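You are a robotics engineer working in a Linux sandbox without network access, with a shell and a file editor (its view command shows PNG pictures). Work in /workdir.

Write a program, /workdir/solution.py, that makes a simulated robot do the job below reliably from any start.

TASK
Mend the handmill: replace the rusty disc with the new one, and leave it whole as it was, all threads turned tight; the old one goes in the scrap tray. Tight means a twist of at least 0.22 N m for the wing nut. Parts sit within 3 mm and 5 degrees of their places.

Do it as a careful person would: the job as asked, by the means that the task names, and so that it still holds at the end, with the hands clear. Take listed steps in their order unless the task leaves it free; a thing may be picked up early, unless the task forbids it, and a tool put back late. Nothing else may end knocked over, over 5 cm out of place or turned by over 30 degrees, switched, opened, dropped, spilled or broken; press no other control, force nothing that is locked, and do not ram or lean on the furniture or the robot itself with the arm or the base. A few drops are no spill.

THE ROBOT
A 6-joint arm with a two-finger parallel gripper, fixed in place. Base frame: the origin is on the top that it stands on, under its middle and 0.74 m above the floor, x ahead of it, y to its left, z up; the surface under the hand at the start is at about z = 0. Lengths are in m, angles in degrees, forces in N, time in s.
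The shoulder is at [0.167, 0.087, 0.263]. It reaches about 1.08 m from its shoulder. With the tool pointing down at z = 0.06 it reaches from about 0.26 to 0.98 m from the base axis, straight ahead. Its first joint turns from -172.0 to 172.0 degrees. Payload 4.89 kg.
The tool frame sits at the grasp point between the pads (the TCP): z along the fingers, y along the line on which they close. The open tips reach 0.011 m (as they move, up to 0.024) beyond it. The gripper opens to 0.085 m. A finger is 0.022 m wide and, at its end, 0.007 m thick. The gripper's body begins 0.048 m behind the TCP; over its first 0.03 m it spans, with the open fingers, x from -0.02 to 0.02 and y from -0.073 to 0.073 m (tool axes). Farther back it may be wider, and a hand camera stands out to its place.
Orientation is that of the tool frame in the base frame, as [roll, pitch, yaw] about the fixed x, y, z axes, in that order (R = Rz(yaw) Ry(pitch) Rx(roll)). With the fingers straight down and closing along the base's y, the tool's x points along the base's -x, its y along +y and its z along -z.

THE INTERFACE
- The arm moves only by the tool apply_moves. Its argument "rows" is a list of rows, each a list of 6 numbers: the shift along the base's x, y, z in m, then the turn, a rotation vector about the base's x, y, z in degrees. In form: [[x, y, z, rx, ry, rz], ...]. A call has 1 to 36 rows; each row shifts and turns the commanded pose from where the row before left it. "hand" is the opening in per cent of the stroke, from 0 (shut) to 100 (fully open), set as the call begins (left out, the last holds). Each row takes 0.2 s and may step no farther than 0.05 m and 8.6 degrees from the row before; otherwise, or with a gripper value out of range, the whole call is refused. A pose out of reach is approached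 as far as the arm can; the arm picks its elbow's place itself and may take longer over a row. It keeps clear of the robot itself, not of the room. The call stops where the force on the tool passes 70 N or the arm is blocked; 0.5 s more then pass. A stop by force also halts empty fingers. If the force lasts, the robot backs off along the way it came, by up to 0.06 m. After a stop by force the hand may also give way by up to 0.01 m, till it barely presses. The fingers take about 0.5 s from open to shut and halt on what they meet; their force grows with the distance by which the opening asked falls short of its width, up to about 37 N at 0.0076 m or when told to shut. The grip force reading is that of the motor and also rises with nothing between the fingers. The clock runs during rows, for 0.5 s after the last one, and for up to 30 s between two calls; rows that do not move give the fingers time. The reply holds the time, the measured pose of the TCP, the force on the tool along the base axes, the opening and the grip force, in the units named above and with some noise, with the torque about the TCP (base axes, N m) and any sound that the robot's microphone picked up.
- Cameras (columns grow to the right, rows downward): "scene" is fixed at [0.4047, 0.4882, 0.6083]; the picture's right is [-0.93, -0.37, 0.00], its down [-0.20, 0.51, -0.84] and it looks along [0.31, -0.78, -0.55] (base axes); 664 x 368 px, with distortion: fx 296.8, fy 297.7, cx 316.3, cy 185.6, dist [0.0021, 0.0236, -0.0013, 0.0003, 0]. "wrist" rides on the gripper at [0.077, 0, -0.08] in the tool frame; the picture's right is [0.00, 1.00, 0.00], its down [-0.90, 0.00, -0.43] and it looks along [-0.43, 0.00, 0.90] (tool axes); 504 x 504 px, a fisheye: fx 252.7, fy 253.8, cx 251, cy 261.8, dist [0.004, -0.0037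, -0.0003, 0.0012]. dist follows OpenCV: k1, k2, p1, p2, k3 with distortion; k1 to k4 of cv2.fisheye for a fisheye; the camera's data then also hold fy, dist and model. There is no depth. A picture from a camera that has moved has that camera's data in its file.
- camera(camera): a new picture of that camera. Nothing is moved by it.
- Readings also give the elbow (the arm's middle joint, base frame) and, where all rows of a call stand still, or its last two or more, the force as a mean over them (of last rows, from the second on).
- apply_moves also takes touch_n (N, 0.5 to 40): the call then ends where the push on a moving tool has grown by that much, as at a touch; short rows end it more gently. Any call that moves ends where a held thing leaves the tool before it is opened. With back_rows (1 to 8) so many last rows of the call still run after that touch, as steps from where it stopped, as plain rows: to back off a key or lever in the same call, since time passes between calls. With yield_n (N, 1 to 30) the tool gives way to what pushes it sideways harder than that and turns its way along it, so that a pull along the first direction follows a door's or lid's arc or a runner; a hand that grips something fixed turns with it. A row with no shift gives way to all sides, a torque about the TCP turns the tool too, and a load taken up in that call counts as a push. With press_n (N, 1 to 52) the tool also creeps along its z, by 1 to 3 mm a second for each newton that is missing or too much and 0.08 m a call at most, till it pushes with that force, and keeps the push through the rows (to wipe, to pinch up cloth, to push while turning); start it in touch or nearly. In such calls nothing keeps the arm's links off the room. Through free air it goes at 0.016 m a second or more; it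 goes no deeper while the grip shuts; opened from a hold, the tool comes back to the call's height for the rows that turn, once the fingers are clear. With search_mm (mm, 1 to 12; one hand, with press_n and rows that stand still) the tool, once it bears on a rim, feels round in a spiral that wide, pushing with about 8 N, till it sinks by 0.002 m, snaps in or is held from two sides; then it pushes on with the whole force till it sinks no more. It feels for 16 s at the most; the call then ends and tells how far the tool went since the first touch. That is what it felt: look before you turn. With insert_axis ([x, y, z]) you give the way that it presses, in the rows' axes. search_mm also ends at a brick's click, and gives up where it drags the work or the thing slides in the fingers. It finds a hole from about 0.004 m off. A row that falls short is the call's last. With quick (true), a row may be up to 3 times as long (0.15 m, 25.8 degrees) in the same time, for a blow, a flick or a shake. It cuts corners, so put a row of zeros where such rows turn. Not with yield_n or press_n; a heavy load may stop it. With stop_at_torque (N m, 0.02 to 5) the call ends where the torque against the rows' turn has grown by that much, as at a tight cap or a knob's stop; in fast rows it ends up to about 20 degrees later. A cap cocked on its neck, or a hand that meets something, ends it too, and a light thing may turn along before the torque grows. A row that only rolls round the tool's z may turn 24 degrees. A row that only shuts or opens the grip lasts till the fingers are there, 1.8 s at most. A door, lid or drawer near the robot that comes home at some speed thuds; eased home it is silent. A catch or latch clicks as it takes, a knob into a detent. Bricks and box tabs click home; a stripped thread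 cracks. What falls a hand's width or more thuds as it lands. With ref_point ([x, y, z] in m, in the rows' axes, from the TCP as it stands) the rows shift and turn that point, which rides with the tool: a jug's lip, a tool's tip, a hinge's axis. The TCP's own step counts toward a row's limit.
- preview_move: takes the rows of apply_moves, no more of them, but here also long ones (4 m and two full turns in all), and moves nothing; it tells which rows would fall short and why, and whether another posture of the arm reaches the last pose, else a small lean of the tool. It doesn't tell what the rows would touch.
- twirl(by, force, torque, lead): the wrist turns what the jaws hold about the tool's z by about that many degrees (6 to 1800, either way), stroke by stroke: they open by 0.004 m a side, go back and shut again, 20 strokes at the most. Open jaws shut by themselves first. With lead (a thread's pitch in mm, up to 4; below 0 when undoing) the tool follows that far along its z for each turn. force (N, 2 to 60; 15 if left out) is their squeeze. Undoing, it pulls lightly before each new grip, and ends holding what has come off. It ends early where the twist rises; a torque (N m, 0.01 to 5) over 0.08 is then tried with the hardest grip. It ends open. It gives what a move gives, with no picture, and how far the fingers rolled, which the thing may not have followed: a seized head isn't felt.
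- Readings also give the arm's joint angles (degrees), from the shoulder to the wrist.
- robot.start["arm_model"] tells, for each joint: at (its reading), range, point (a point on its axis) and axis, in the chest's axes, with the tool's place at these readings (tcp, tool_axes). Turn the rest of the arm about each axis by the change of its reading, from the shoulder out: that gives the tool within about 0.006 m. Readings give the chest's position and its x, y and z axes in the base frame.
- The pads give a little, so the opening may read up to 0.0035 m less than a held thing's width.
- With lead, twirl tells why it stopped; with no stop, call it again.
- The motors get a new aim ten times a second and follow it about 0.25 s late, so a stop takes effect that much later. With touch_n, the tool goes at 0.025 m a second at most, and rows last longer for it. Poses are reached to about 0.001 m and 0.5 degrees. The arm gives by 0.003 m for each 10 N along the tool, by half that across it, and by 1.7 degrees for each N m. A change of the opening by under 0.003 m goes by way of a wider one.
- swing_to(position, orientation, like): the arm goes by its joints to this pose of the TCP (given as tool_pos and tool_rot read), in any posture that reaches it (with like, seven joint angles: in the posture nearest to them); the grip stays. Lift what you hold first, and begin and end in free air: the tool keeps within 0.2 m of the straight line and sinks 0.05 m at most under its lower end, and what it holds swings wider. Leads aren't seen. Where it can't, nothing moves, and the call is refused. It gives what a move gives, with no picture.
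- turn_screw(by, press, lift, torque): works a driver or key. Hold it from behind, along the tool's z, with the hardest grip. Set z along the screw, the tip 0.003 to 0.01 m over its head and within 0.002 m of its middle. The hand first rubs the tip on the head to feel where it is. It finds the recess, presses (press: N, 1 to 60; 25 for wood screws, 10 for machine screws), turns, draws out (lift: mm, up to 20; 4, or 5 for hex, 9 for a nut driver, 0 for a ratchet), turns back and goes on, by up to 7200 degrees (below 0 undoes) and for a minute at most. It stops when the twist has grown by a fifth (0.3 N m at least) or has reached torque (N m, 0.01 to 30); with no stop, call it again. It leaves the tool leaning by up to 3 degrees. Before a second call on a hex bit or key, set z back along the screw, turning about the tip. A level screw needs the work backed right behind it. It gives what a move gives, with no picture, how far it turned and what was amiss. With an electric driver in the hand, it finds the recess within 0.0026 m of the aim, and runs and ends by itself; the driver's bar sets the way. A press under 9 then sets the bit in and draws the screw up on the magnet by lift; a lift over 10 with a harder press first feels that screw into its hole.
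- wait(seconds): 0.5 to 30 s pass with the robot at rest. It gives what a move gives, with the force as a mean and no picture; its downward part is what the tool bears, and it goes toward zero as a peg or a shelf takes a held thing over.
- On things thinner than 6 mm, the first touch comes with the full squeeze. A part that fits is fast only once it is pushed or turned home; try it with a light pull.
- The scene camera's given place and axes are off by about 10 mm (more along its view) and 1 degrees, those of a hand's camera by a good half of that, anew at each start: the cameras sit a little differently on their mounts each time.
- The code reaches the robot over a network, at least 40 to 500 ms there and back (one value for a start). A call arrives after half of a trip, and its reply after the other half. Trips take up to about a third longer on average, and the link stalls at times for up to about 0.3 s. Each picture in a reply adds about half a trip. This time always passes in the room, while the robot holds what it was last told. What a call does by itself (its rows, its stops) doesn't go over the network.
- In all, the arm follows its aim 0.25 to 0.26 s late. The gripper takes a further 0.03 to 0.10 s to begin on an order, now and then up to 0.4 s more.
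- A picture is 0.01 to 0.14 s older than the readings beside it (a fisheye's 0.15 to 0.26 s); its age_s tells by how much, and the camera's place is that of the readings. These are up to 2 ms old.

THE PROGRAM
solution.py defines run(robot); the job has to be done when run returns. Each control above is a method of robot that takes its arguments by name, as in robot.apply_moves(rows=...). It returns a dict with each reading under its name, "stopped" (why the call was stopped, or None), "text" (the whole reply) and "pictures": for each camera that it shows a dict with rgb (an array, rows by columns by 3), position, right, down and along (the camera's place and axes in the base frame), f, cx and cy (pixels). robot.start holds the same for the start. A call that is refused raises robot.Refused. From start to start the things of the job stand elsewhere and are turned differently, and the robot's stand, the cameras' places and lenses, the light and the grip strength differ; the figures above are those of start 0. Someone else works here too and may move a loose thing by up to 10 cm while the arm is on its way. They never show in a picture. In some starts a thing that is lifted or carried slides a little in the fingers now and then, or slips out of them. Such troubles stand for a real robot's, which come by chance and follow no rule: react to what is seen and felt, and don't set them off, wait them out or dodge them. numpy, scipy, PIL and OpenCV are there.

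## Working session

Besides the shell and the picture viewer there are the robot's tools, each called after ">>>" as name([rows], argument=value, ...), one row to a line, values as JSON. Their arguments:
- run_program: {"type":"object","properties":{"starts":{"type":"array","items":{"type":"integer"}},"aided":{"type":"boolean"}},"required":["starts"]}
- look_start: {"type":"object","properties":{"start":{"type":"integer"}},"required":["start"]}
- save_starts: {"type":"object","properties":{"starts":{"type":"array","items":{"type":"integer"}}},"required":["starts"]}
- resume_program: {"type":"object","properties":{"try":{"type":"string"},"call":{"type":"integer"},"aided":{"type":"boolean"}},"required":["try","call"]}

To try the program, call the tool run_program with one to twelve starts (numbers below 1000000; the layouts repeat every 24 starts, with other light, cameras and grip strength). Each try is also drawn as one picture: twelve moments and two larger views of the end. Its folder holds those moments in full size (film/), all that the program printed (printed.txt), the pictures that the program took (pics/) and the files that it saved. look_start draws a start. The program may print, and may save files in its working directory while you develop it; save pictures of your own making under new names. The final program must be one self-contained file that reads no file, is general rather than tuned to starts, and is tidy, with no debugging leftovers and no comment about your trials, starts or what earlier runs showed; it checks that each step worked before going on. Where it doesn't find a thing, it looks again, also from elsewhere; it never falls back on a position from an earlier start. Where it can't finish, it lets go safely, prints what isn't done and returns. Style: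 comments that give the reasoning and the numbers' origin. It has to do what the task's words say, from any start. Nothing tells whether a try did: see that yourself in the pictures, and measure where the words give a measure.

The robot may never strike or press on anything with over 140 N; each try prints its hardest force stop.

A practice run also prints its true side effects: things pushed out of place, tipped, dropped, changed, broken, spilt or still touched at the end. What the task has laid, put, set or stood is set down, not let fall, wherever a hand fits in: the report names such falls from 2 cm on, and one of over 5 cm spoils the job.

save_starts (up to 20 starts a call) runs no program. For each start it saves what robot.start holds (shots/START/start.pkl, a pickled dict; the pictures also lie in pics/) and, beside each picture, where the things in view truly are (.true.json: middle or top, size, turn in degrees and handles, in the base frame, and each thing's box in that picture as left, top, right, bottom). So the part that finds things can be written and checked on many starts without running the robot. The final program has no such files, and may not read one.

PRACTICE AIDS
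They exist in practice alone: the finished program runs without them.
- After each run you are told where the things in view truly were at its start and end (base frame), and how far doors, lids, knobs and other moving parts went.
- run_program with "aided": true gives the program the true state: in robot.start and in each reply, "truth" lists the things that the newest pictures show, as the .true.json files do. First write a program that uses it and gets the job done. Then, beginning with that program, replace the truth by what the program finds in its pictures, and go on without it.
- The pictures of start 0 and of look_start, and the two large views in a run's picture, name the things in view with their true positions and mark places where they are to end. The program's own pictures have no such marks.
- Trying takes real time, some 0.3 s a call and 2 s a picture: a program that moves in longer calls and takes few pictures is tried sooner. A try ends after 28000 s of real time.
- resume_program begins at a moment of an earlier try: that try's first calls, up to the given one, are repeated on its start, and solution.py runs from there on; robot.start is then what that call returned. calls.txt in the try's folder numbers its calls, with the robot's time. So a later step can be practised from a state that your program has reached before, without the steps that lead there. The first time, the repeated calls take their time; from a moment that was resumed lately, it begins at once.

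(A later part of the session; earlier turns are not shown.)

```bash
cd /workdir/dev; sed -n 420,860p p4.py
```

```text
        # As they close, the fingers centre the part and square it.
        self.held = Pose(arm.tool.inv()(pose.t) * (1, 0, 1), goal.R.T @ pose.R)
        return True

    def let_go(self, width):
        self.arm.open(width + 0.016)
        self.arm.shift(0.045 * UP)

    def take(self, part, pose):
        """Grip a part and lift it clear of its studs or its place; tells whether it is held as usual."""
        if not self.close_on(part, pose):
            return False
        part.seat, part.pose = None, pose
        self.arm.shift((0.072 if part is self.yoke else 0.03) * UP, 0.008)
        return self.arm.width == part.width and pose.tilt < 45

    def sits_well(self, part):
        """See how the part sits in the fingers; tells whether it is still square and deep in them."""
        if part is self.old:
            return True
        views, tool, play = [self.picture()], self.arm.tool, (2, 0.5, 4, 0.5, 4, 0.3)
        share, pose = likeliest(fit(views, [(part.solids, Pose())], raised(tool * self.held, -drop), play,
                                    self.surroundings(part), tool.R, (8, 4, 2)) for drop in (0, 0.005, 0.01))
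        if share < 0.5:
            return True
        if part is self.new:
            pose = along_ribs(views, pose)
        change = (tool * self.held).inv() * pose
        if change.tilt > 5 or apart(change.t, (0, 0)) > 0.0025:
            self.held = tool.inv() * pose
            return False
        if abs(change.t[2]) > 0.002:  # less is within the error of the fit, here and below
            self.held = self.held * Pose(change.t * UP)
        if abs(change.yaw) > 3:
            self.held = self.held * spun(change.yaw)
        return self.held.t[2] < part.hold + 0.006

    def free_places(self, part, count):
        """Level places for a part with their costs: clear of the rest and of all that is tall, in reach."""
        size = {self.yoke: 0.085, self.new: 0.055}.get(part, 0.035)
        reach, to_mill = apart(self.map, self.arm.axis), apart(self.map, self.mill.t)
        side = bearing(self.map[..., :2] - self.arm.axis)
        lacks = [3 * (size + 0.01 - self.flat), 2 * (0.14 - self.clearance), 0.245 - to_mill,
                 3 * (0.33 - reach), 0.2 * (0.39 - reach), reach - 0.72, 0.015 * (abs(side - 4) - 76),
                 size + 0.13 - apart(self.map, self.tray.t)]
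        taken = {other: other.pose.t for other in self.lying_about(part)}
        if part in self.nuts and self.yoke.pose is None:  # the yoke needs the most room, so it chooses first
            taken[self.yoke] = self.free_places(self.yoke, 1)[0][1]
        for other, place in taken.items():
            room = {self.yoke: 0.13, self.new: 0.09}.get(other, 0.06)  # with the hand that will fetch it
            lacks.append(3 * (size + room - apart(self.map, place)))
        cost = np.maximum(lacks, 0).sum(0) + 0.02 * to_mill - 0.3 * self.floor
        places = []
        for _ in range(count):
            y, x = np.unravel_index(cost.argmin(), cost.shape)
            places.append((cost[y, x], self.map[y, x] + self.floor[y, x] * UP))
            cost[apart(self.map, self.map[y, x]) < 0.035] = np.inf
        return places

    def set_down(self, part, goal):
        """Lower the held part to the tool pose goal and let go; tells whether it came to rest there."""
        arm = self.arm
        there = arm.travel(raised(goal, 0.028), self.clear)
        if not (there and arm.feel_down(0.05) and arm.tool.t[2] < goal.t[2] + 0.016):
            return False
        rest = arm.tool * self.held
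        part.pose, part.leads = level(np.r_[rest.t[:2], np.clip(rest.t[2], 0, 0.01)], rest.yaw), ()
        self.let_go(arm.gap)
        return True

    def park(self, part):
        """Set the held part down in a free place; a toppled one as much more upright as may be."""
        def later(pose):  # if it stays toppled, it should lie so that the next grip can right it
            return min(self.awkward(grip) + self.drawback(part, pose, tops, grip, width)
                       for grip, width in part.grips(pose).items()) if pose.tilt > 45 else 0

        for _ in range(TRIES):
            self.sits_well(part)
            rest, tops, costs = part.rest(self.held)[0], self.obstacles(part, self.floor.max()), {}
            plain = rest.tilt < 45 and self.held.tilt > ERECT  # otherwise few places have room for the wrist
            for lack, place in self.free_places(part, 1 if plain else 40):
                for pose in (level(place, yaw) * rest for yaw in range(0, 360, 20)):
                    goal = pose * self.held.inv()
                    costs[goal] = 5 * lack + self.crowding(tops, goal, self.arm.gap) + self.tried(goal)
                    costs[goal] += min(later(pose), 2)
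            goal = self.best(costs, costs.get)
            if not plain:
                self.misses.append(goal)  # if this has to be done again, it was no good
            if self.set_down(part, goal):
                return True
            self.flat = np.minimum(self.flat, apart(self.map, (goal * self.held).t) - 0.06)  # it is taken
            self.arm.shift(0.06 * UP)
        raise Stuck(f'there is no place for the {part.name}')

    def scrap(self, part):
        """Lay the rusty disc in the tray, off centre or leaning if the middle is out of reach."""
        arm = self.arm
        for _ in range(TRIES):
            self.locate_tray()
            # The wrist finds most room outward and, far round to the right, toward the front.
            forward = np.interp(arm.swing(self.tray.t), (-110, -90), (50, 0))
            hinge, poses = turn('z', 90 + forward) @ arm.outward(self.tray.t), []
            for lean, x, y in itertools.product((0, 7, 14), (-0.026, 0, 0.026), (-0.016, 0, 0.016)):
                z = 0.004 + 0.045 * np.sin(np.radians(lean))  # its rim on the tray's floor
                place = Pose(self.tray((x, y, z)), rotation(lean * hinge))
                options = [place * spun(yaw) * self.held.inv() for yaw in range(0, 360, 30)]
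                poses.append(min(options, key=self.awkward))
            if self.set_down(part, self.best(poses, lambda pose: apart(pose.t, self.tray.t))):
                self.locate_tray()
                self.locate(part)
                return bool((abs(self.tray.inv()(part.pose.t)) < (0.045, 0.035, 0.015)).all())
        raise Stuck('the rusty disc finds no rest in the tray')

    def move(self, part, put):
        """Fetch a part from wherever it is and put it; if it slips or doesn't take, begin again."""
        self.in_work = part
        for _ in range(3 * TRIES):
            try:
                if part.seat or put in (self.fit_part, self.screw_on):
                    self.locate_mill()
                if self.fetch(part) and put(part):
                    return
                if self.arm.width:  # a new grip and a new look may do it
                    self.park(part)
            except Slipped:
                print(f'The {part.name} has slipped and is fetched again.')
                self.lose(part)
        raise Stuck(f'the {part.name} would not go where it should')

    def fetch(self, part):
        if not part.seat:
            self.locate(part)
            return self.take(part, part.pose)
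        return self.unscrew(part) if part in self.nuts else self.take(part, self.mill * part.seat)

    def lose(self, part):
        """A slip may be noticed late, so the part lies somewhere between its last place and the hand."""
        self.arm.open(part.width + 0.018)
        if part.seat:
            return
        below = self.arm.tool * self.held
        part.leads = [part.pose, level(np.r_[(part.pose.t + below.t)[:2] / 2, 0.005], below.yaw)]
        part.pose = level(np.r_[below.t[:2], 0.005], below.yaw)
        if part in self.nuts:
            stud = at_least(NUT_SEATS[self.nuts.index(part)], NUT_FREE)
            if apart([below.t, part.leads[0].t], self.mill(stud.t)).min() < 0.015:
                part.seat = stud  # it may have dropped back onto it, so that is looked at first
        elif apart(below.t, self.mill.t) < 0.08:
            part.leads = [at_least(part.pose, part.perch), *part.leads]
            if part is self.new:  # right down in its seat it has no outline of its own, but can be felt
                part.seat = DISC_SEAT
                if abs(self.excess(part)) > 0.0025:
                    part.seat = None

    # ---- the mill as a whole

    def slide_mill(self, shift):
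        """Draw the mill along the table by its yoke, which the nuts hold fast; returns how far it went."""
        arm, start = self.arm, self.mill.t
        for _ in range(TRIES):
            way = start + shift - self.mill.t
            if np.linalg.norm(way) < 0.003:
                break
            if np.linalg.norm(way) > 0.055:  # someone else has given it a new place
                return np.zeros(3)
            if self.close_on(self.yoke, self.mill * YOKE_SEAT):
                arm.width, grasp = None, arm.tool.t
                arm.shift(0.004 * UP)  # takes some 12 N off the table, so it slides and doesn't tip
                for _ in range(4):  # the arm gives by some 5 mm before the mill follows
                    if apart(arm.tool.t, grasp + way) > 0.0015:
                        arm.shift((grasp + way - arm.tool.t) * (1, 1, 0), 0.003, touch_n=40)
                arm.shift(arm.tool.t - arm.aim.t)
                self.mill = Pose(self.mill.t + (arm.tool.t - grasp) * (1, 1, 0), self.mill.R)
                self.let_go(self.yoke.width)
            self.locate_mill()
        if apart(self.mill.t, start + shift) > 0.012:
            raise Stuck('the mill does not slide')
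        return self.mill.t - start

    def make_room(self):
        """A mill too near the base is drawn outward for the time of the work."""
        self.locate_mill()
        stud = min((self.mill(seat.t) for seat in NUT_SEATS), key=lambda point: apart(point, self.arm.axis))
        lack = NUT_REACH - apart(stud, self.arm.axis)
        if lack > 0:
            self.drawn = self.slide_mill(min(lack + 0.006, 0.045) * self.arm.outward(stud))

    # ---- the wing nuts

    def straddle(self, point, yaw, way):
        """Bring the open fingers down round a nut at this yaw of the tool, or half a turn from it,
        as far back as can be for turning that way (1 tightens). Tells whether they got there."""
        arm, back = self.arm, -way * ROLL_LIMIT
        roll = back + way * (way * (arm.roll(pointing_down(point, yaw)) - back) % 180)
        if np.linalg.norm(arm.tool.t - point) < 0.012:
            arm.open(0.056, [[*(point - arm.aim.t), 0, 0, 0]] + roll_rows(roll - arm.roll(arm.aim)))
            return True
        self.go(raised(arm.rolled(point, roll), 0.03), hand=opening(0.058))
        return not arm.feel_down(0.03, 5, 0.005)

    def fork(self, stud, wings, way):
        """Put the fingers loosely to either side of a nut's wings, whose yaw is given.

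        Like that they turn it by form, at any height and with over 1 N m, whereas a grip on the
        wings' tips slips from 0.3 N m on. Tells whether the fingers are in place.
        """
        arm = self.arm
        if not self.straddle(np.r_[stud[:2], NUT_SEATS[0].t[2] + 0.028], wings - FORK_LEAD * way, way):
            return False
        arm.do([STILL] * 3, hand=opening(FORK))
        if arm.gap > FORK + 0.004:
            arm.do([STILL] * 2)
        return arm.gap < FORK + 0.004

    def nut_on(self, nut):
        """The nut on its stud as the camera sees it, or None.

        Steel behind it hides its outline, so further looks are from over the mill's middle and ends.
        """
        foot, others = self.mill(nut.seat.t), self.surroundings(nut)
        guesses = [level(foot, self.mill.yaw + yaw) for yaw in range(0, 180, 15)]
        for target in (foot, *(self.mill((0, y, 0.1)) for y in (0, -0.08, 0.08))):
            views = self.look_at(target, 0.225)
            share, pose = likeliest(fit(views, [(NUT, Pose())], guess, (1.5, 1.5, 3, 0, 0, 12), others,
                                        reaches=(6, 3, 2)) for guess in guesses)
            if share > 0.45:  # with the wings elsewhere it is under 0.3
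                return pose
        return None

    def unscrew(self, nut):
        """Turn a nut off its stud and lift it clear; tells whether the hand has it."""
        arm, pose = self.arm, self.nut_on(nut)
        if pose is None:
            if nut.pose:  # it has been loose, so it may have fallen off
                nut.seat = None
            return False
        foot, wings, empty = self.mill(nut.seat.t), pose.yaw, arm.weigh()
        loose = foot[2] > NUT_FREE - 0.0008
        if not loose:  # it may be tight
            if not self.fork(foot, wings, -1):
                self.let_go(nut.width)
                return False
            arm.do(roll_rows(-20, 5) + roll_rows(-130, 12), stop_at_torque=1.2)
            wings = arm.tool.yaw - FORK_LAG
        for _ in range(24):
            if not (self.straddle(foot + nut.hold * UP, wings + 90, -1) and arm.grip(nut.width)):
                self.let_go(nut.width)
                return False
            # As long as the thread holds, a pull of a few mm loads the arm by some 5 N.
            stroke, loose = 0 if loose else ROLL_LIMIT + arm.roll(arm.aim), False
            arm.do(roll_rows(-stroke) + [[0, 0, 0.0025, 0, 0, 0]] + [STILL] * 3)
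            wings = arm.tool.yaw + 90
            foot[:2] += 0.4 * (arm.tool.t + GIVE * (arm.force - empty) - foot)[:2]
            foot[2] = min(foot[2] + PITCH * stroke / 360, NUT_FREE)
            nut.pose = level(foot, wings)
            nut.seat = self.mill.inv() * nut.pose
            if arm.force[2] - empty[2] > -1.5:
                arm.shift(0.0025 * UP, still=3)
                if arm.force[2] - empty[2] > -1.5:
                    self.held, nut.seat = nut.grip().inv(), None
                    arm.shift(0.02 * UP, 0.005)
                    return True
        raise Stuck('a wing nut does not come off')

    def start_thread(self, nut, stud):
        """Set the held nut on a stud and give it most of a turn; tells whether the thread took."""
        arm = self.arm
        self.go(raised(arm.rolled(stud + nut.hold * UP, -ROLL_LIMIT), 0.024))
        if not self.sits_well(nut) or self.held.tilt < 176:
            return False
        empty = arm.weigh()
        arm.shift((stud - (arm.aim * self.held).t) * (1, 1, 0))
        if not arm.feel_down((arm.aim * self.held).t[2] - NUT_FREE + 0.005, 3, 0.003):
            return False
        arm.do([STILL] * 3, press_n=8, search_mm=3)
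        if abs((arm.tool * self.held).t[2] - NUT_FREE) > 0.0045:
            return False
        if arm.do(roll_rows(ROLL_LIMIT - arm.roll(arm.aim), 15), press_n=5, stop_at_torque=0.2):
            arm.do(roll_rows(-ROLL_LIMIT - arm.roll(arm.aim)))  # it binds, so it sits askew
        arm.shift(0.0045 * UP, still=3)
        return arm.force[2] - empty[2] < -2

    def run_down(self):
        """Turn the fork on to the wrist's end or till the nut is tight; tells whether it is.

        The torque can be read only just after a move, so once it rises the steps are small.
        """
        arm, idle = self.arm, np.inf  # steps since something resisted
        for _ in range(100):
            left = ROLL_LIMIT - arm.roll(arm.aim)
            if left < 3:
                break
            if idle < 12:
                arm.do(roll_rows(3))
                if arm.twist > TIGHT:
                    return True
                idle = 0 if arm.twist > 0.1 else idle + 1
            elif arm.do(roll_rows(left, 15), stop_at_torque=0.2):
                idle = 0
        return False

    def screw_on(self, nut):
        """Screw the held nut on; tells whether it is tight, and all the way down."""
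        arm, seat = self.arm, NUT_SEATS[self.nuts.index(nut)]
        stud = np.r_[self.mill(seat.t)[:2], NUT_FREE]
        if not self.start_thread(nut, stud) and not arm.shift(0.02 * UP, 0.005, touch_n=8):
            return False
        stud[:2] = (stud + arm.tool.t)[:2] / 2
        wings, tight = arm.tool.yaw + 90, False
        height = NUT_FREE - PITCH * (ROLL_LIMIT + arm.roll(arm.tool)) / 360
        while not tight and height > seat.t[2] - 0.003 and self.fork(stud, wings, 1):
            contact = arm.roll(arm.tool) + FORK_LAG - FORK_LEAD
            tight = self.run_down()
            wings = arm.tool.yaw + FORK_LAG
            height -= PITCH * max(arm.roll(arm.tool) - contact, 30) / 360
        nut.seat = at_least(level(seat.t, wings - self.mill.yaw), height)
        home = tight and height < seat.t[2] + 0.001
        if home:
            print(f'A wing nut is turned tight with {arm.twist:.2f} N m.')
        self.let_go(nut.width)
        return home

    # ---- yoke and disc

    def sink(self, goal, depth, search):
        """Lower the held part toward the tool pose goal; how far over that it comes to rest."""
        arm, over = self.arm, raised(goal, depth + 0.006)
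        arm.do(arm.path([at_least(arm.aim, over.t[2]), over]))
        if not arm.feel_down(depth + 0.012, 4, 0.003):
            return np.inf
        if search and arm.tool.t[2] > goal.t[2] + HOME:
            arm.do([STILL] * 3, press_n=8, search_mm=3, insert_axis=[0, 0, -1])
            arm.feel_down(depth, 4, 0.003)
        return arm.tool.t[2] - goal.t[2]

    def excess(self, part):
        """Feel the top of a part on the mill: how much higher it is than it should be."""
        arm, gap = self.arm, max(part.width - 0.016, 0)
        touch = self.mill(part.seat.t) + (part.height + fingertips(gap)) * UP
        self.go(raised(arm.rolled(touch, arm.roll(arm.aim)), 0.02), hand=opening(gap))
        arm.feel_down(0.028, 3, 0.003)
        excess = arm.tool.t[2] - touch[2]
        arm.shift(0.03 * UP)
        return excess

    def fit_part(self, part):
        """Put the disc on its arbor or the yoke on its studs; tells whether it is home."""
        arm = self.arm
        seat, depth = (YOKE_SEAT, 0.066) if part is self.yoke else (DISC_SEAT, 0.018)

        def goals():
            return [self.mill * seat * spun(yaw) * self.held.inv() for yaw in range(0, 360, part.period)]

        def reversed_yoke(goal):  # it fits either way, but goes back as it was if the hand has room
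            return 0.05 * (part is self.yoke and (goal * self.held).R[:, 0] @ self.mill.R[:, 0] < 0)

        self.go(raised(self.best(goals(), reversed_yoke), depth + 0.014))
        if not self.sits_well(part):
            return False
        # The ribs leave open whether the disc's square hole is in line or 45 degrees off.
        # In line it sinks deeper, even if it catches on the arbor's edge.
        ways = sorted(goals(), key=lambda goal: abs(arm.roll(goal) - arm.roll(arm.aim)))
        ways = [ways[0], self.best(ways[1:3])] if part is self.new else ways[:1]
        rests = {}
        for goal in ways:
            rests[goal] = self.sink(goal, depth, False)
            if rests[goal] < HOME:
                break
        else:
            if not any(self.sink(goal, depth, True) < HOME for goal in sorted(ways, key=rests.get)):
                arm.shift((depth + 0.01) * UP, 0.008)
                return False
        part.seat = seat
        self.let_go(part.width)
        excess = self.excess(part)
        if abs(excess) > 0.0025:
            part.seat = raised(seat, excess) if excess > 0 else None
        return part.seat is seat

    def square_up(self):
        """The arbor leaves the disc some 5 degrees of play, so turn it till its ribs are in line."""
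        for _ in range(TRIES):
            views = self.locate_mill()
            pose = along_ribs(views, self.mill * DISC_SEAT)
            error = wrap(pose.yaw - self.mill.yaw)
            if abs(error) < 2.5:  # half of what is allowed; the ribs show it to within 1.5
                return
            if self.close_on(self.new, pose):
                self.arm.width = None  # it stays on its seat
                self.arm.do(roll_rows(error, 2) + [STILL], stop_at_torque=0.2)
                self.let_go(self.new.width)
        if abs(error) > 4:
            raise Stuck('the new disc cannot be turned square')

    # ---- from start to end

    def put_back(self):
        """Return the mill to its place and see that it is whole."""
        self.locate_mill()
        self.slide_mill(-self.drawn)
        if not all(self.nut_on(nut) for nut in self.nuts):
            raise Stuck('a wing nut is not seen on its stud')

    def withdraw(self):
        """Set down whatever is still held and take the hand clear."""
        arm = self.arm
        try:
            if arm.width and not self.in_work.seat:
                self.park(self.in_work)
        except (Stuck, Slipped, self.robot.Refused):  # any spot will do, but the part must not fall
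            arm.width = None
            arm.do(arm.path([arm.wide(at_least(arm.aim, CRUISE))]), touch_n=15)
            arm.feel_down(arm.tool.t[2])
        arm.open(min(arm.gap + 0.016, STROKE))
        arm.do(arm.path([at_least(arm.aim, 0.2), arm.wide(at_least(arm.aim, 0.3))]))

    def mend(self):
        steps = [('find the things', self.survey),
                 ('make room for the hand', self.make_room),
                 *(('take a wing nut off', self.move, nut, self.park) for nut in self.nuts),
                 ('take the yoke off', self.move, self.yoke, self.park),
                 ('scrap the rusty disc', self.move, self.old, self.scrap),
                 ('fit the new disc', self.move, self.new, self.fit_part),
                 ('turn it square', self.square_up),
                 ('put the yoke back', self.move, self.yoke, self.fit_part),
                 *(('screw a wing nut tight', self.move, nut, self.screw_on) for nut in self.nuts),
                 ('leave the mill whole in its place', self.put_back)]
        for done, (_, step, *arguments) in enumerate(steps):
            try:
                step(*arguments)
            except (Stuck, self.robot.Refused) as reason:
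                left = ', '.join(name for name, *_ in steps[done:])
                print(f'Stopped, as {reason}. Not done: {left}.')
                break
        else:
            print('The mill is mended.')
        self.withdraw()


def run(robot):
    Job(robot).mend()
```

```bash
cd /workdir/dev; cat p1.py p2.py
```

```text
"""Mend the handmill: swap its rusty disc for the new one and screw it together again.

Lengths are in m and angles in degrees unless noted; the shapes of the parts are in mm.
"""
import functools
import itertools
from dataclasses import dataclass

import cv2
import numpy as np
from scipy import ndimage
from scipy.optimize import least_squares
from scipy.spatial import ConvexHull
from scipy.spatial.transform import Rotation as Rot


# ---------------------------------------------------------------- geometry

UP = np.array([0.0, 0.0, 1.0])


def wrap(angle, period=360.0):
    return (angle + period / 2) % period - period / 2


def turn(axis, angle):
    return Rot.from_euler(axis, angle, degrees=True).as_matrix()


def rotation(vector):
    return Rot.from_rotvec(vector, degrees=True).as_matrix()


def heading(angle):
    return turn('z', angle)[:, 0]


def bearing(vector):
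    return np.degrees(np.arctan2(vector[..., 1], vector[..., 0]))


def apart(a, b):
    """Distance seen from above."""
    return np.linalg.norm(np.asarray(a)[..., :2] - np.asarray(b)[..., :2], axis=-1)


def grid(centre, half, cell, z=0.0):
    """The points of a square plan around centre."""
    steps = np.arange(-round(half / cell), round(half / cell) + 1) * cell
    x, y = np.meshgrid(centre[0] + steps, centre[1] + steps)
    return np.dstack([x, y, np.full_like(x, z)])


class Pose:
    """A rigid placement: calling it maps points, multiplying chains placements."""

    def __init__(self, t=(0, 0, 0), R=np.eye(3)):
        self.t, self.R = np.array(t, float), np.array(R, float)
        self.yaw = bearing(self.R[:, 0])
        self.tilt = np.degrees(np.arccos(np.clip(self.R[2, 2], -1, 1)))

    def __call__(self, points):
        return np.asarray(points) @ self.R.T + self.t

    def __mul__(self, other):
        return Pose(self(other.t), self.R @ other.R)

    def inv(self):
        return Pose(-self.R.T @ self.t, self.R.T)


def level(t, yaw):
    return Pose(t, turn('z', yaw))


def spun(yaw):
    return Pose(R=turn('z', yaw))


# ---------------------------------------------------------------- the parts

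BRIGHT, DULL, VAGUE = 1, 2, 3  # stands out from the wood / does not / is not to be trusted


class Solid:
    """A convex piece of a part, given by its corners in mm."""

    def __init__(self, corners, finish=BRIGHT):
        self.corners, self.finish = np.array(corners, float) / 1000, finish
        planes = np.unique(ConvexHull(self.corners).equations.round(7), axis=0)
        self.normals, self.offsets = planes[:, :3], planes[:, 3]
        self.middle = (self.corners.min(0) + self.corners.max(0)) / 2
        self.radius = np.linalg.norm(self.corners - self.middle, axis=1).max()


def rod(rings, x=0, finish=BRIGHT, sides=20):
    """An upright turned piece; rings are (radius, z)."""
    angles = np.arange(sides) * 2 * np.pi / sides
    return Solid([(x + r * np.cos(a), r * np.sin(a), z) for r, z in rings for a in angles], finish)


def pipe(rings, z):
    """A turned piece that lies along y; rings are (radius, y)."""
    angles = np.arange(20) * np.pi / 10
    return Solid([(r * np.cos(a), y, z + r * np.sin(a)) for r, y in rings for a in angles])


def box(xs, ys, zs, finish=BRIGHT):
    return Solid(list(itertools.product(xs, ys, zs)), finish)


# Sizes are measured from close pictures. A part's origin is the middle of its foot, with x
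# along the nut's wings, the yoke's bar or the mill's two studs.
WING = ((6, 1), (11, 3), (17, 9), (21, 16), (21, 19.5), (19, 23), (15.5, 24), (11, 20), (6, 10))
NUT = [rod([(7.5, 0), (7.5, 12)]), rod([(4.3, -0.05), (4.3, 12.05)], 0, DULL),
       *(Solid([(side * x, y, z) for y in (-2.5, 2.5) for x, z in WING]) for side in (-1, 1))]
YOKE = [box((-56, 56), (-8.5, 8.5), (36, 49.5)), rod([(13, 34.5), (13, 51)]),
        rod([(4, 51), (4, 62)]), box((-3.5, 3.5), (-14, 14), (60, 75)),
        *(rod([(11, 0), (11, 50)], x) for x in (-64, 64)),
        *(rod([(4.6, -0.05), (4.6, 50.05)], x, DULL) for x in (-64, 64))]
BODY = [rod([(49, 74), (49, 86)], sides=40), box((-78, 78), (-13.5, 13.5), (66, 76)),
        box((-36, 36), (108, 116), (16, 82)), pipe([(14, 0), (14, 80)], 47),
        pipe([(14, 80), (18, 108)], 47), pipe([(17, -45), (22, -76)], 47),
        *(rod([(4, 76), (4, 142)], x) for x in (-64, 64))]
PLATE, HUB = [(45, 0), (45, 4.5), (16, 9)], [(16, 5), (16, 26)]
DISC = [rod(PLATE, sides=40), rod(HUB, 0, VAGUE)]
DULL_DISC = [rod(PLATE, 0, DULL, 40), rod(HUB, 0, DULL)]
PLINTH = [box((-100, 100), (-110, 130), (0, 20))]
TRAY = [box((-85, 85), (-75, 75), (0, 24))]
RIM = [box(xs, ys, (0, 24)) for s in (-1, 1)
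       for xs, ys in (((78 * s, 85 * s), (-75, 75)), ((-85, 85), (68 * s, 75 * s)))]
BOARD = [box((-130, 130), (-150, 150), (0, 10))]

DISC_SEAT, YOKE_SEAT = Pose((0, 0, 0.086)), Pose((0, 0, 0.078))  # in the mill's frame
NUT_SEATS = [Pose((-0.064, 0, 0.128)), Pose((0.064, 0, 0.128))]
WHOLE_MILL = [(BODY, Pose()), (DULL_DISC, DISC_SEAT), (YOKE, YOKE_SEAT),
              *((NUT, seat) for seat in NUT_SEATS)]


def trace(eye, rays, scene):
    """Cast rays into a list of (solids, pose): the depth, item and finish that each meets."""
    shape, rays = rays.shape[:-1], rays.reshape(-1, 3)
    depth, owner = np.full(len(rays), np.inf), np.full(len(rays), -1)
    look = np.zeros(len(rays), int)
    for item, (solids, pose) in enumerate(scene):
        origin, d = pose.inv()(eye), rays @ pose.R
        for solid in solids:
            c = solid.middle - origin
            near = np.flatnonzero(c @ c - (d @ c) ** 2 < solid.radius ** 2)
            slope = d[near] @ solid.normals.T + 1e-12
            t = -(solid.normals @ origin + solid.offsets) / slope
            front = np.where(slope < 0, t, -np.inf)
            enter, leave = front.max(1), np.where(slope > 0, t, np.inf).min(1)
            hit = (enter > 0) & (enter < leave) & (enter < depth[near])
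            i, face = near[hit], front[hit].argmax(1)
            depth[i], owner[i], look[i] = enter[hit], item, solid.finish
            if solid.finish == BRIGHT:  # steel that mirrors the table takes on its colour
                bounce = rays[i, 2] - 2 * slope[hit, face] * (solid.normals[face] @ pose.R[2])
                look[i[bounce < -0.55]] = DULL
    return depth.reshape(shape), owner.reshape(shape), look.reshape(shape)


def relief(scene, centre, half, cell):
    """Heights and finishes of a scene on a square plan, as seen from far above."""
    rays = grid((0, 0), half, cell, -900.0)
    rays /= np.linalg.norm(rays, axis=2, keepdims=True)
    depth, _, look = trace(np.r_[centre[:2], 900], rays, scene)
    return 900 - depth, look


# ---------------------------------------------------------------- pictures

def sample(image, px):
    px = px.astype(np.float32)
    return cv2.remap(image, px[..., 0], px[..., 1], cv2.INTER_LINEAR)


def ramp(value, none, full):
    return np.clip((value - none) / (full - none), 0, 1).astype(np.float32)


def hues(rgb):
    """How warm and how ruddy colours are.

    In white light the first is near 0.1 on steel, 0.63 on the table and over 0.45 on other wood and
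    rust. The second is about -0.04 on the table, 0.03 on the board, 0.1 on rust and 0.4 on the tray.
    """
    r, g, b = np.moveaxis(np.log(rgb + 4), -1, 0)  # the 4 keeps the grain from colouring what is dark
    return r - b, (r + b) / 2 - g


def balanced(rgb):
    """A picture without its colour cast, which the table gives away: it is the yellowest big thing."""
    lit = rgb[::3, ::3].reshape(-1, 3)
    warm, ruddy = hues(lit[lit[:, 1] > 0.3 * np.percentile(lit[:, 1], 90)])
    yellow = warm / 2 - ruddy
    wood = yellow >= np.percentile(yellow, 88)
    for _ in range(3):
        wood = (abs(warm - np.median(warm[wood])) < 0.18) & (abs(ruddy - np.median(ruddy[wood])) < 0.05)
    cast, tinge = np.median(warm[wood]) - 0.63, np.percentile(ruddy[wood], 30) + 0.045
    return rgb * np.exp([-cast / 2, tinge, cast / 2]).astype('f4')


class View:
    """A picture with its camera and the colour maps that tell the things apart."""

    def __init__(self, picture, fix=np.zeros(6)):
        self.picture = picture
        self.focal = np.array([picture['f'], picture.get('fy', picture['f'])])
        self.centre = np.array([picture['cx'], picture['cy']])
        self.fisheye = picture.get('model') == 'fisheye'
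        self.radial = np.array(picture['dist'][:4 if self.fisheye else 2])
        self.hand = []
        self.mount(fix)
        rgb = balanced(cv2.GaussianBlur(picture['rgb'].astype('f4'), (0, 0), 0.6))
        r, g, b = np.moveaxis(rgb + 4, 2, 0)
        self.light = np.log((r + g + b) / 3)
        self.tint = np.dstack([r - 1.08 * b, b])  # first layer: zero on steel, however bright
        self.warm, self.ruddy = hues(rgb)
        y, x = np.indices(r.shape)
        self.seen = np.ones(r.shape, np.float32)
        self.clear = self.seen
        if self.fisheye:  # the image circle; the fingers stand in its lower two fifths
            self.seen = (np.hypot(x - self.centre[0], y - self.centre[1]) < 255).astype('f4')
            self.clear = self.seen * (y < self.centre[1] + 45)

    def mount(self, fix):
        """Place the camera, with a shift and turn of its own axes as the correction."""
        axes = np.column_stack([self.picture[key] for key in ('right', 'down', 'along')])
        axes = Rot.from_matrix(axes).as_matrix()
        self.eye = self.picture['position'] + axes @ fix[:3]
        self.axes = axes @ Rot.from_rotvec(fix[3:]).as_matrix()

    def stretch(self, t):
        return 1 + t * t * np.polyval(self.radial[::-1], t * t)

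    def project(self, points):
        q = (np.asarray(points) - self.eye) @ self.axes
        r = np.hypot(q[..., 0], q[..., 1]) + 1e-12
        t = np.minimum(np.arctan2(r, q[..., 2]), 1.3)
        t = t if self.fisheye else np.tan(t)
        return q[..., :2] * (t * self.stretch(t) / r)[..., None] * self.focal + self.centre

    def rays(self, px):
        m = (np.asarray(px, float) - self.centre) / self.focal
        t = r = np.linalg.norm(m, axis=-1, keepdims=True) + 1e-12
        for _ in range(4):
            t = r / self.stretch(t)
        t = t if self.fisheye else np.arctan(t)
        return np.concatenate([m * np.sin(t) / r, np.cos(t)], -1) @ self.axes.T

    def on_table(self, px):
        d = self.rays(px)
        return self.eye - d * self.eye[2] / np.minimum(d[..., 2:], -1e-3)

    def blank(self, scene):
        """Leave known things, and 3 pixels round them, out of the search by colour."""
        shown = np.ones(self.clear.shape, np.uint8)
        for solids, pose in scene:
            for solid in solids:
                corners = self.project(pose(solid.corners)).round().astype(np.int32)
                cv2.fillConvexPoly(shown, cv2.convexHull(corners), 0)
        self.clear = self.clear * ndimage.minimum_filter(shown, 7)


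def steel(view):
    return ramp(view.warm, 0.46, 0.18)


def red(view):
    """The tray's gloss pales its colour but leaves this ratio near 0.4; that of rust is near 0.17."""
    return ramp(view.ruddy / np.clip(view.warm, 0.5, 0.85), 0.26, 0.33)


def rust(view):
    return ramp(view.ruddy, 0.01, 0.08) * ramp(view.warm, 0.25, 0.4) * (1 - red(view))


def table_wood(view):
    return ramp(view.ruddy, 0.012, -0.012) * ramp(view.warm, 0.3, 0.4)


def board_wood(view):
    return ramp(view.ruddy, -0.012, 0.012) * ramp(view.warm, 0.25, 0.35) * (1 - red(view))


def plan(views, colour, points):
    """A colour map at these points: 0.5 where all views show it, -0.5 where none does."""
    total, weight = 0, 0
    for view in views:
        px = view.project(points)
        total = total + sample((colour(view) - 0.5) * view.clear, px)
        weight = weight + sample(view.clear, px)
    return total / np.maximum(weight, 1)


def likeness(views, colour, scene, centre, half, cell, yaws):
    """How well a level thing would match at each yaw and each cell of a square, up to 1.

    The thing's top view is cut into layers, and each is compared with the pictures as they
    fall on a plane at that height: the colour should be on the thing and not just beside it.
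    """
    size = max(apart(pose(s.corners), (0, 0)).max() for solids, pose in scene for s in solids)
    height, look = relief(scene, (0, 0), size + 5 * cell, cell)
    inside = (look == BRIGHT) | (look == VAGUE)
    distance, nearest = ndimage.distance_transform_edt(~inside, return_indices=True)
    beside = (distance > 1) & (distance <= 4.5)
    weights = (inside / inside.sum() - beside / beside.sum()).astype(np.float32)
    layers = np.round(height[tuple(nearest)] / (3 * cell)) * 3 * cell
    margin = len(weights) // 2
    scores = 0
    for z in np.unique(layers[weights != 0]):
        shown = plan(views, colour, grid(centre, (round(half / cell) + margin) * cell, cell, centre[2] + z))
        spins = (cv2.getRotationMatrix2D((margin, margin), -float(yaw), 1) for yaw in yaws)
        stencils = (cv2.warpAffine(weights * (layers == z), spin, weights.shape) for spin in spins)
        scores = scores + np.array([cv2.matchTemplate(shown, s, cv2.TM_CCORR) for s in stencils])
    return scores


def spot(views, cues, centre, half, cell, yaws=(0,), count=1, spacing=0.05):
    """The best few places for a thing as (score, pose); its cues are (colour, scene) pairs."""
    scores = np.mean([likeness(views, *cue, centre, half, cell, yaws) for cue in cues], axis=0)
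    points, found = grid(centre, half, cell, centre[2]), []
    for _ in range(count):
        k, y, x = np.unravel_index(scores.argmax(), scores.shape)
        found.append((float(scores[k, y, x]), level(points[y, x], yaws[k])))
        scores[:, apart(points, points[y, x]) < spacing] = -1
    return found


def likeliest(finds):
    return max(finds, key=lambda find: find[0])


def outline(view, scene, own):
    """Points on the borders where the first items of a scene show steel, and the way out of it."""
    corners = view.project(np.vstack([pose(s.corners) for solids, pose in scene[:own] for s in solids]))
    low, high = np.maximum(corners.min(0) - 8, 0), np.minimum(corners.max(0) + 8, view.seen.shape[::-1])
    if (high - low).min() < 8:
        return np.zeros((0, 3)), np.zeros((0, 2))
    step = max(0.5, np.sqrt(np.prod(high - low)) / 220)
    px = np.dstack(np.meshgrid(np.arange(low[0], high[0], step), np.arange(low[1], high[1], step)))
    depth, owner, look = trace(view.eye, view.rays(px), scene)
    mine = ((look == BRIGHT) & (owner < own)).astype(np.float32)
    vague = (look == VAGUE) | ((look == BRIGHT) & (owner >= own)) | (sample(view.seen, px) < 1)
    vague = ndimage.maximum_filter(vague, 2 * int(2.5 / step) + 1)
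    gy, gx = np.gradient(cv2.GaussianBlur(mine, (0, 0), 1.5))
    edge = (mine > ndimage.binary_erosion(mine, border_value=1)) & ~vague & (np.hypot(gx, gy) > 0.15)
    out = -np.c_[gx[edge], gy[edge]]
    out /= np.linalg.norm(out, axis=1, keepdims=True)
    border = px[edge] + out * step / 2 * np.abs(out).max(1, keepdims=True)
    return view.eye + view.rays(border) * depth[edge][:, None], out


def edges(view, px, out, reach):
    """How many pixels along out the picture turns from steel to wood, and whether it does."""
    s = np.arange(-reach - 2, reach + 2.01, 0.5)
    tint, blue = np.moveaxis(sample(view.tint, px[:, None] + s[None, :, None] * out[:, None]), 2, 0)
    rise, s = tint[:, 4:] - tint[:, :-4], s[3:-3]
    a, b, c = rise[:, :-2], rise[:, 1:-1], rise[:, 2:]
    peaks = (b >= a) & (b > c) & (b > 0.11 * blue[:, 6:])
    best = (peaks * b * np.exp(-0.5 * (s / reach) ** 2)).argmax(1)
    a, b, c, found = (m[np.arange(len(px)), best] for m in (a, b, c, peaks))
    return s[best] + 0.5 * np.clip(0.5 * (a - c) / np.minimum(a - 2 * b + c, -1e-6), -1, 1), found


def fit(views, parts, start, play, others=(), axes=np.eye(3), reaches=(8, 4, 2.5, 2)):
    """Move parts, a list of (solids, pose), as one till their outline meets that in the views.

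    play is how far they may be from start: mm along and degrees about the given axes.
    others hide them or stand behind them. Returns the share of outline that fits, and the pose.
    """
    play = np.array(play) * np.repeat([0.001, np.pi / 180], 3)

    def moved(x):
        step = x[:6] * play
        return Pose(start.t + axes @ step[:3], Rot.from_rotvec(axes @ step[3:]).as_matrix() @ start.R)

    def across(x):  # the last unknown is the tenths of a pixel by which blur swells the steel
        pose = moved(x)
        return np.concatenate([(v.project(pose(p)) * out).sum(1) for v, p, out in marks]) + 0.1 * x[6]

    x = np.zeros(7)
    for reach in reaches:
        pose, marks = moved(x), []
        for view in views:
            scene = [(solids, pose * place) for solids, place in parts] + list(others) + view.hand
            points, out = outline(view, scene, len(parts))
            if len(points):
                marks.append((view, pose.inv()(points), out))
        if not marks:
            return 0.0, pose
        for width in (reach, max(2, reach / 2)):
            found = [edges(v, v.project(moved(x)(p)), out, width) for v, p, out in marks]
            offset, ok = map(np.concatenate, zip(*found))
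            aim = across(x) - 0.1 * x[6] + offset
            for _ in range(4):  # Gauss-Newton; some ten neighbouring points tell as much as one
                miss = across(x) - aim
                slope = np.column_stack([(across(x + d * 1e-3) - aim - miss) * 1e3 for d in np.eye(7)])
                weighted = slope.T * (0.1 * ok / (1 + (4 * miss / width) ** 2))
                x = x - np.linalg.solve(weighted @ slope + np.eye(7), weighted @ miss + x)
    return float(np.mean(ok & (abs(across(x) - aim) < 1.2))), moved(x)


def along_ribs(views, pose):
    """Turn a disc's pose onto its eight ribs; every other one is square to its hole."""
    angle, r = np.meshgrid(np.radians(np.arange(0, 360, 0.5)), np.arange(23, 40))
    points = pose(np.dstack([r * np.cos(angle), r * np.sin(angle), 12.5 - 0.155 * r]) / 1000)
    lines = 0
    for view in views:
        light = sample(view.light, view.project(points))
        lines = lines + abs(light - ndimage.median_filter(light, (1, 41), mode='wrap')).mean(0)
    lines = ndimage.gaussian_filter1d(lines.reshape(8, -1).sum(0), 4, mode='wrap')
    return pose * spun(wrap(lines.argmax() / 2, 45))


def grain_matches(views, centre, reach):
    """Pixels at which two views show the same grain of the table, away from the mill at centre."""
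    cell, half = 0.0012, 12
    points, margin = grid(centre, 0.36, cell), half + reach
    usable = np.pad(apart(points, centre)[margin:-margin, margin:-margin] > 0.16, margin)
    maps = []
    for view in views:
        px = view.project(points)
        light = sample(view.light, px)
        grain = cv2.GaussianBlur(light, (0, 0), 0.6) - cv2.GaussianBlur(light, (0, 0), 4)
        shown = ndimage.minimum_filter(sample(view.clear, px), 2 * half + 1) > 0.99
        maps.append((np.clip(grain, -0.06, 0.06), shown & usable))
    matches = []
    for i, j in itertools.combinations(range(len(views)), 2):
        (first, first_shown), (second, second_shown) = maps[i], maps[j]
        corners = cv2.goodFeaturesToTrack(first, 250, 0.01, 14, blockSize=15,
                                          mask=(first_shown & second_shown).astype(np.uint8))
        pairs = []
        for x, y in () if corners is None else corners[:, 0].astype(int):
            scores = cv2.matchTemplate(second[y - margin:y + margin + 1, x - margin:x + margin + 1],
                                       first[y - half:y + half + 1, x - half:x + half + 1],
                                       cv2.TM_CCOEFF_NORMED)
            _, top, _, (u, v) = cv2.minMaxLoc(scores)
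            if top < 0.7 or not (0 < u < 2 * reach and 0 < v < 2 * reach):
                continue
            n = scores[v - 1:v + 2, u - 1:u + 2]
            skew = (n[0, 2] + n[2, 0] - n[2, 2] - n[0, 0]) / 4
            bend = [[2 * top - n[1, 2] - n[1, 0], skew], [skew, 2 * top - n[2, 1] - n[0, 1]]]
            if np.linalg.eigvalsh(bend)[0] > 0.02:  # a peak, not a ridge along the grain
                peak = np.linalg.solve(bend, [n[1, 2] - n[1, 0], n[2, 1] - n[0, 1]]) / 2 + (u, v)
                pairs.append((points[y, x], points[y, x] + np.r_[(peak - reach) * cell, 0]))
        if pairs:
            here, there = np.swapaxes(pairs, 0, 1)
            matches.append((views[i], views[i].project(here), views[j], views[j].project(there)))
    return matches


def calibrate(views, centre):
    """Find how the wrist camera really sits, by making the table agree between the views.

    Returns the correction for View.mount and the number of matches that bear it out.
    """
    def misses(fix):
        for view in views:
            view.mount(fix)
        return np.vstack([b.project(a.on_table(here)) - there for a, here, b, there in matches]).ravel()

    fix = np.zeros(6)
    for reach, scales in ((24, (3, 1, 0.4)), (4, (0.3,))):
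        matches = grain_matches(views, centre, reach)
        if not matches:
            return fix, 0
        for scale in scales:
            fix = least_squares(misses, fix, loss='cauchy', f_scale=scale, x_scale=0.01).x
        agree = np.sum(np.linalg.norm(misses(fix).reshape(-1, 2), axis=1) < 0.8)
    return fix, int(agree)


# In the tool's frame: the gripper's body, the camera and, whichever way it is turned, the wrist.
PALM = [box((-23, 23), (-76, 76), (-130, -45)), box((-42, 112), (-40, 40), (-130, -58)),
        rod([(45, -130), (110, -200), (110, -300)], sides=8)]


def fingers(gap):
    """The room that the fingers take in the tool's frame, with a little to spare."""
    inner, tip = gap * 500 - 0.5, fingertips(gap) * 1000 + 1
    pad = (-12, 12), np.array([inner, inner + 11]), (-25, tip)
    link = (-16, 16), np.array([inner + 4, inner + 24]), (-50, tip - 24)
    return [box(xs, side * ys, zs, VAGUE) for xs, ys, zs in (pad, link) for side in (-1, 1)]


@functools.lru_cache
def hand_points(gap):
    """Points along the edges of the hand and across its faces, close enough not to miss a stud."""
    return np.vstack([np.linspace(a, b, 14) for solid in PALM + fingers(gap)
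                      for a, b in itertools.combinations(solid.corners, 2)])


def fingertips(gap):
    """How far the fingers reach beyond the tool point: 24 mm shut, 22 half open, 11 open."""
    return 0.024 - 0.013 * (max(gap, 0) / 0.085) ** 2.7
```

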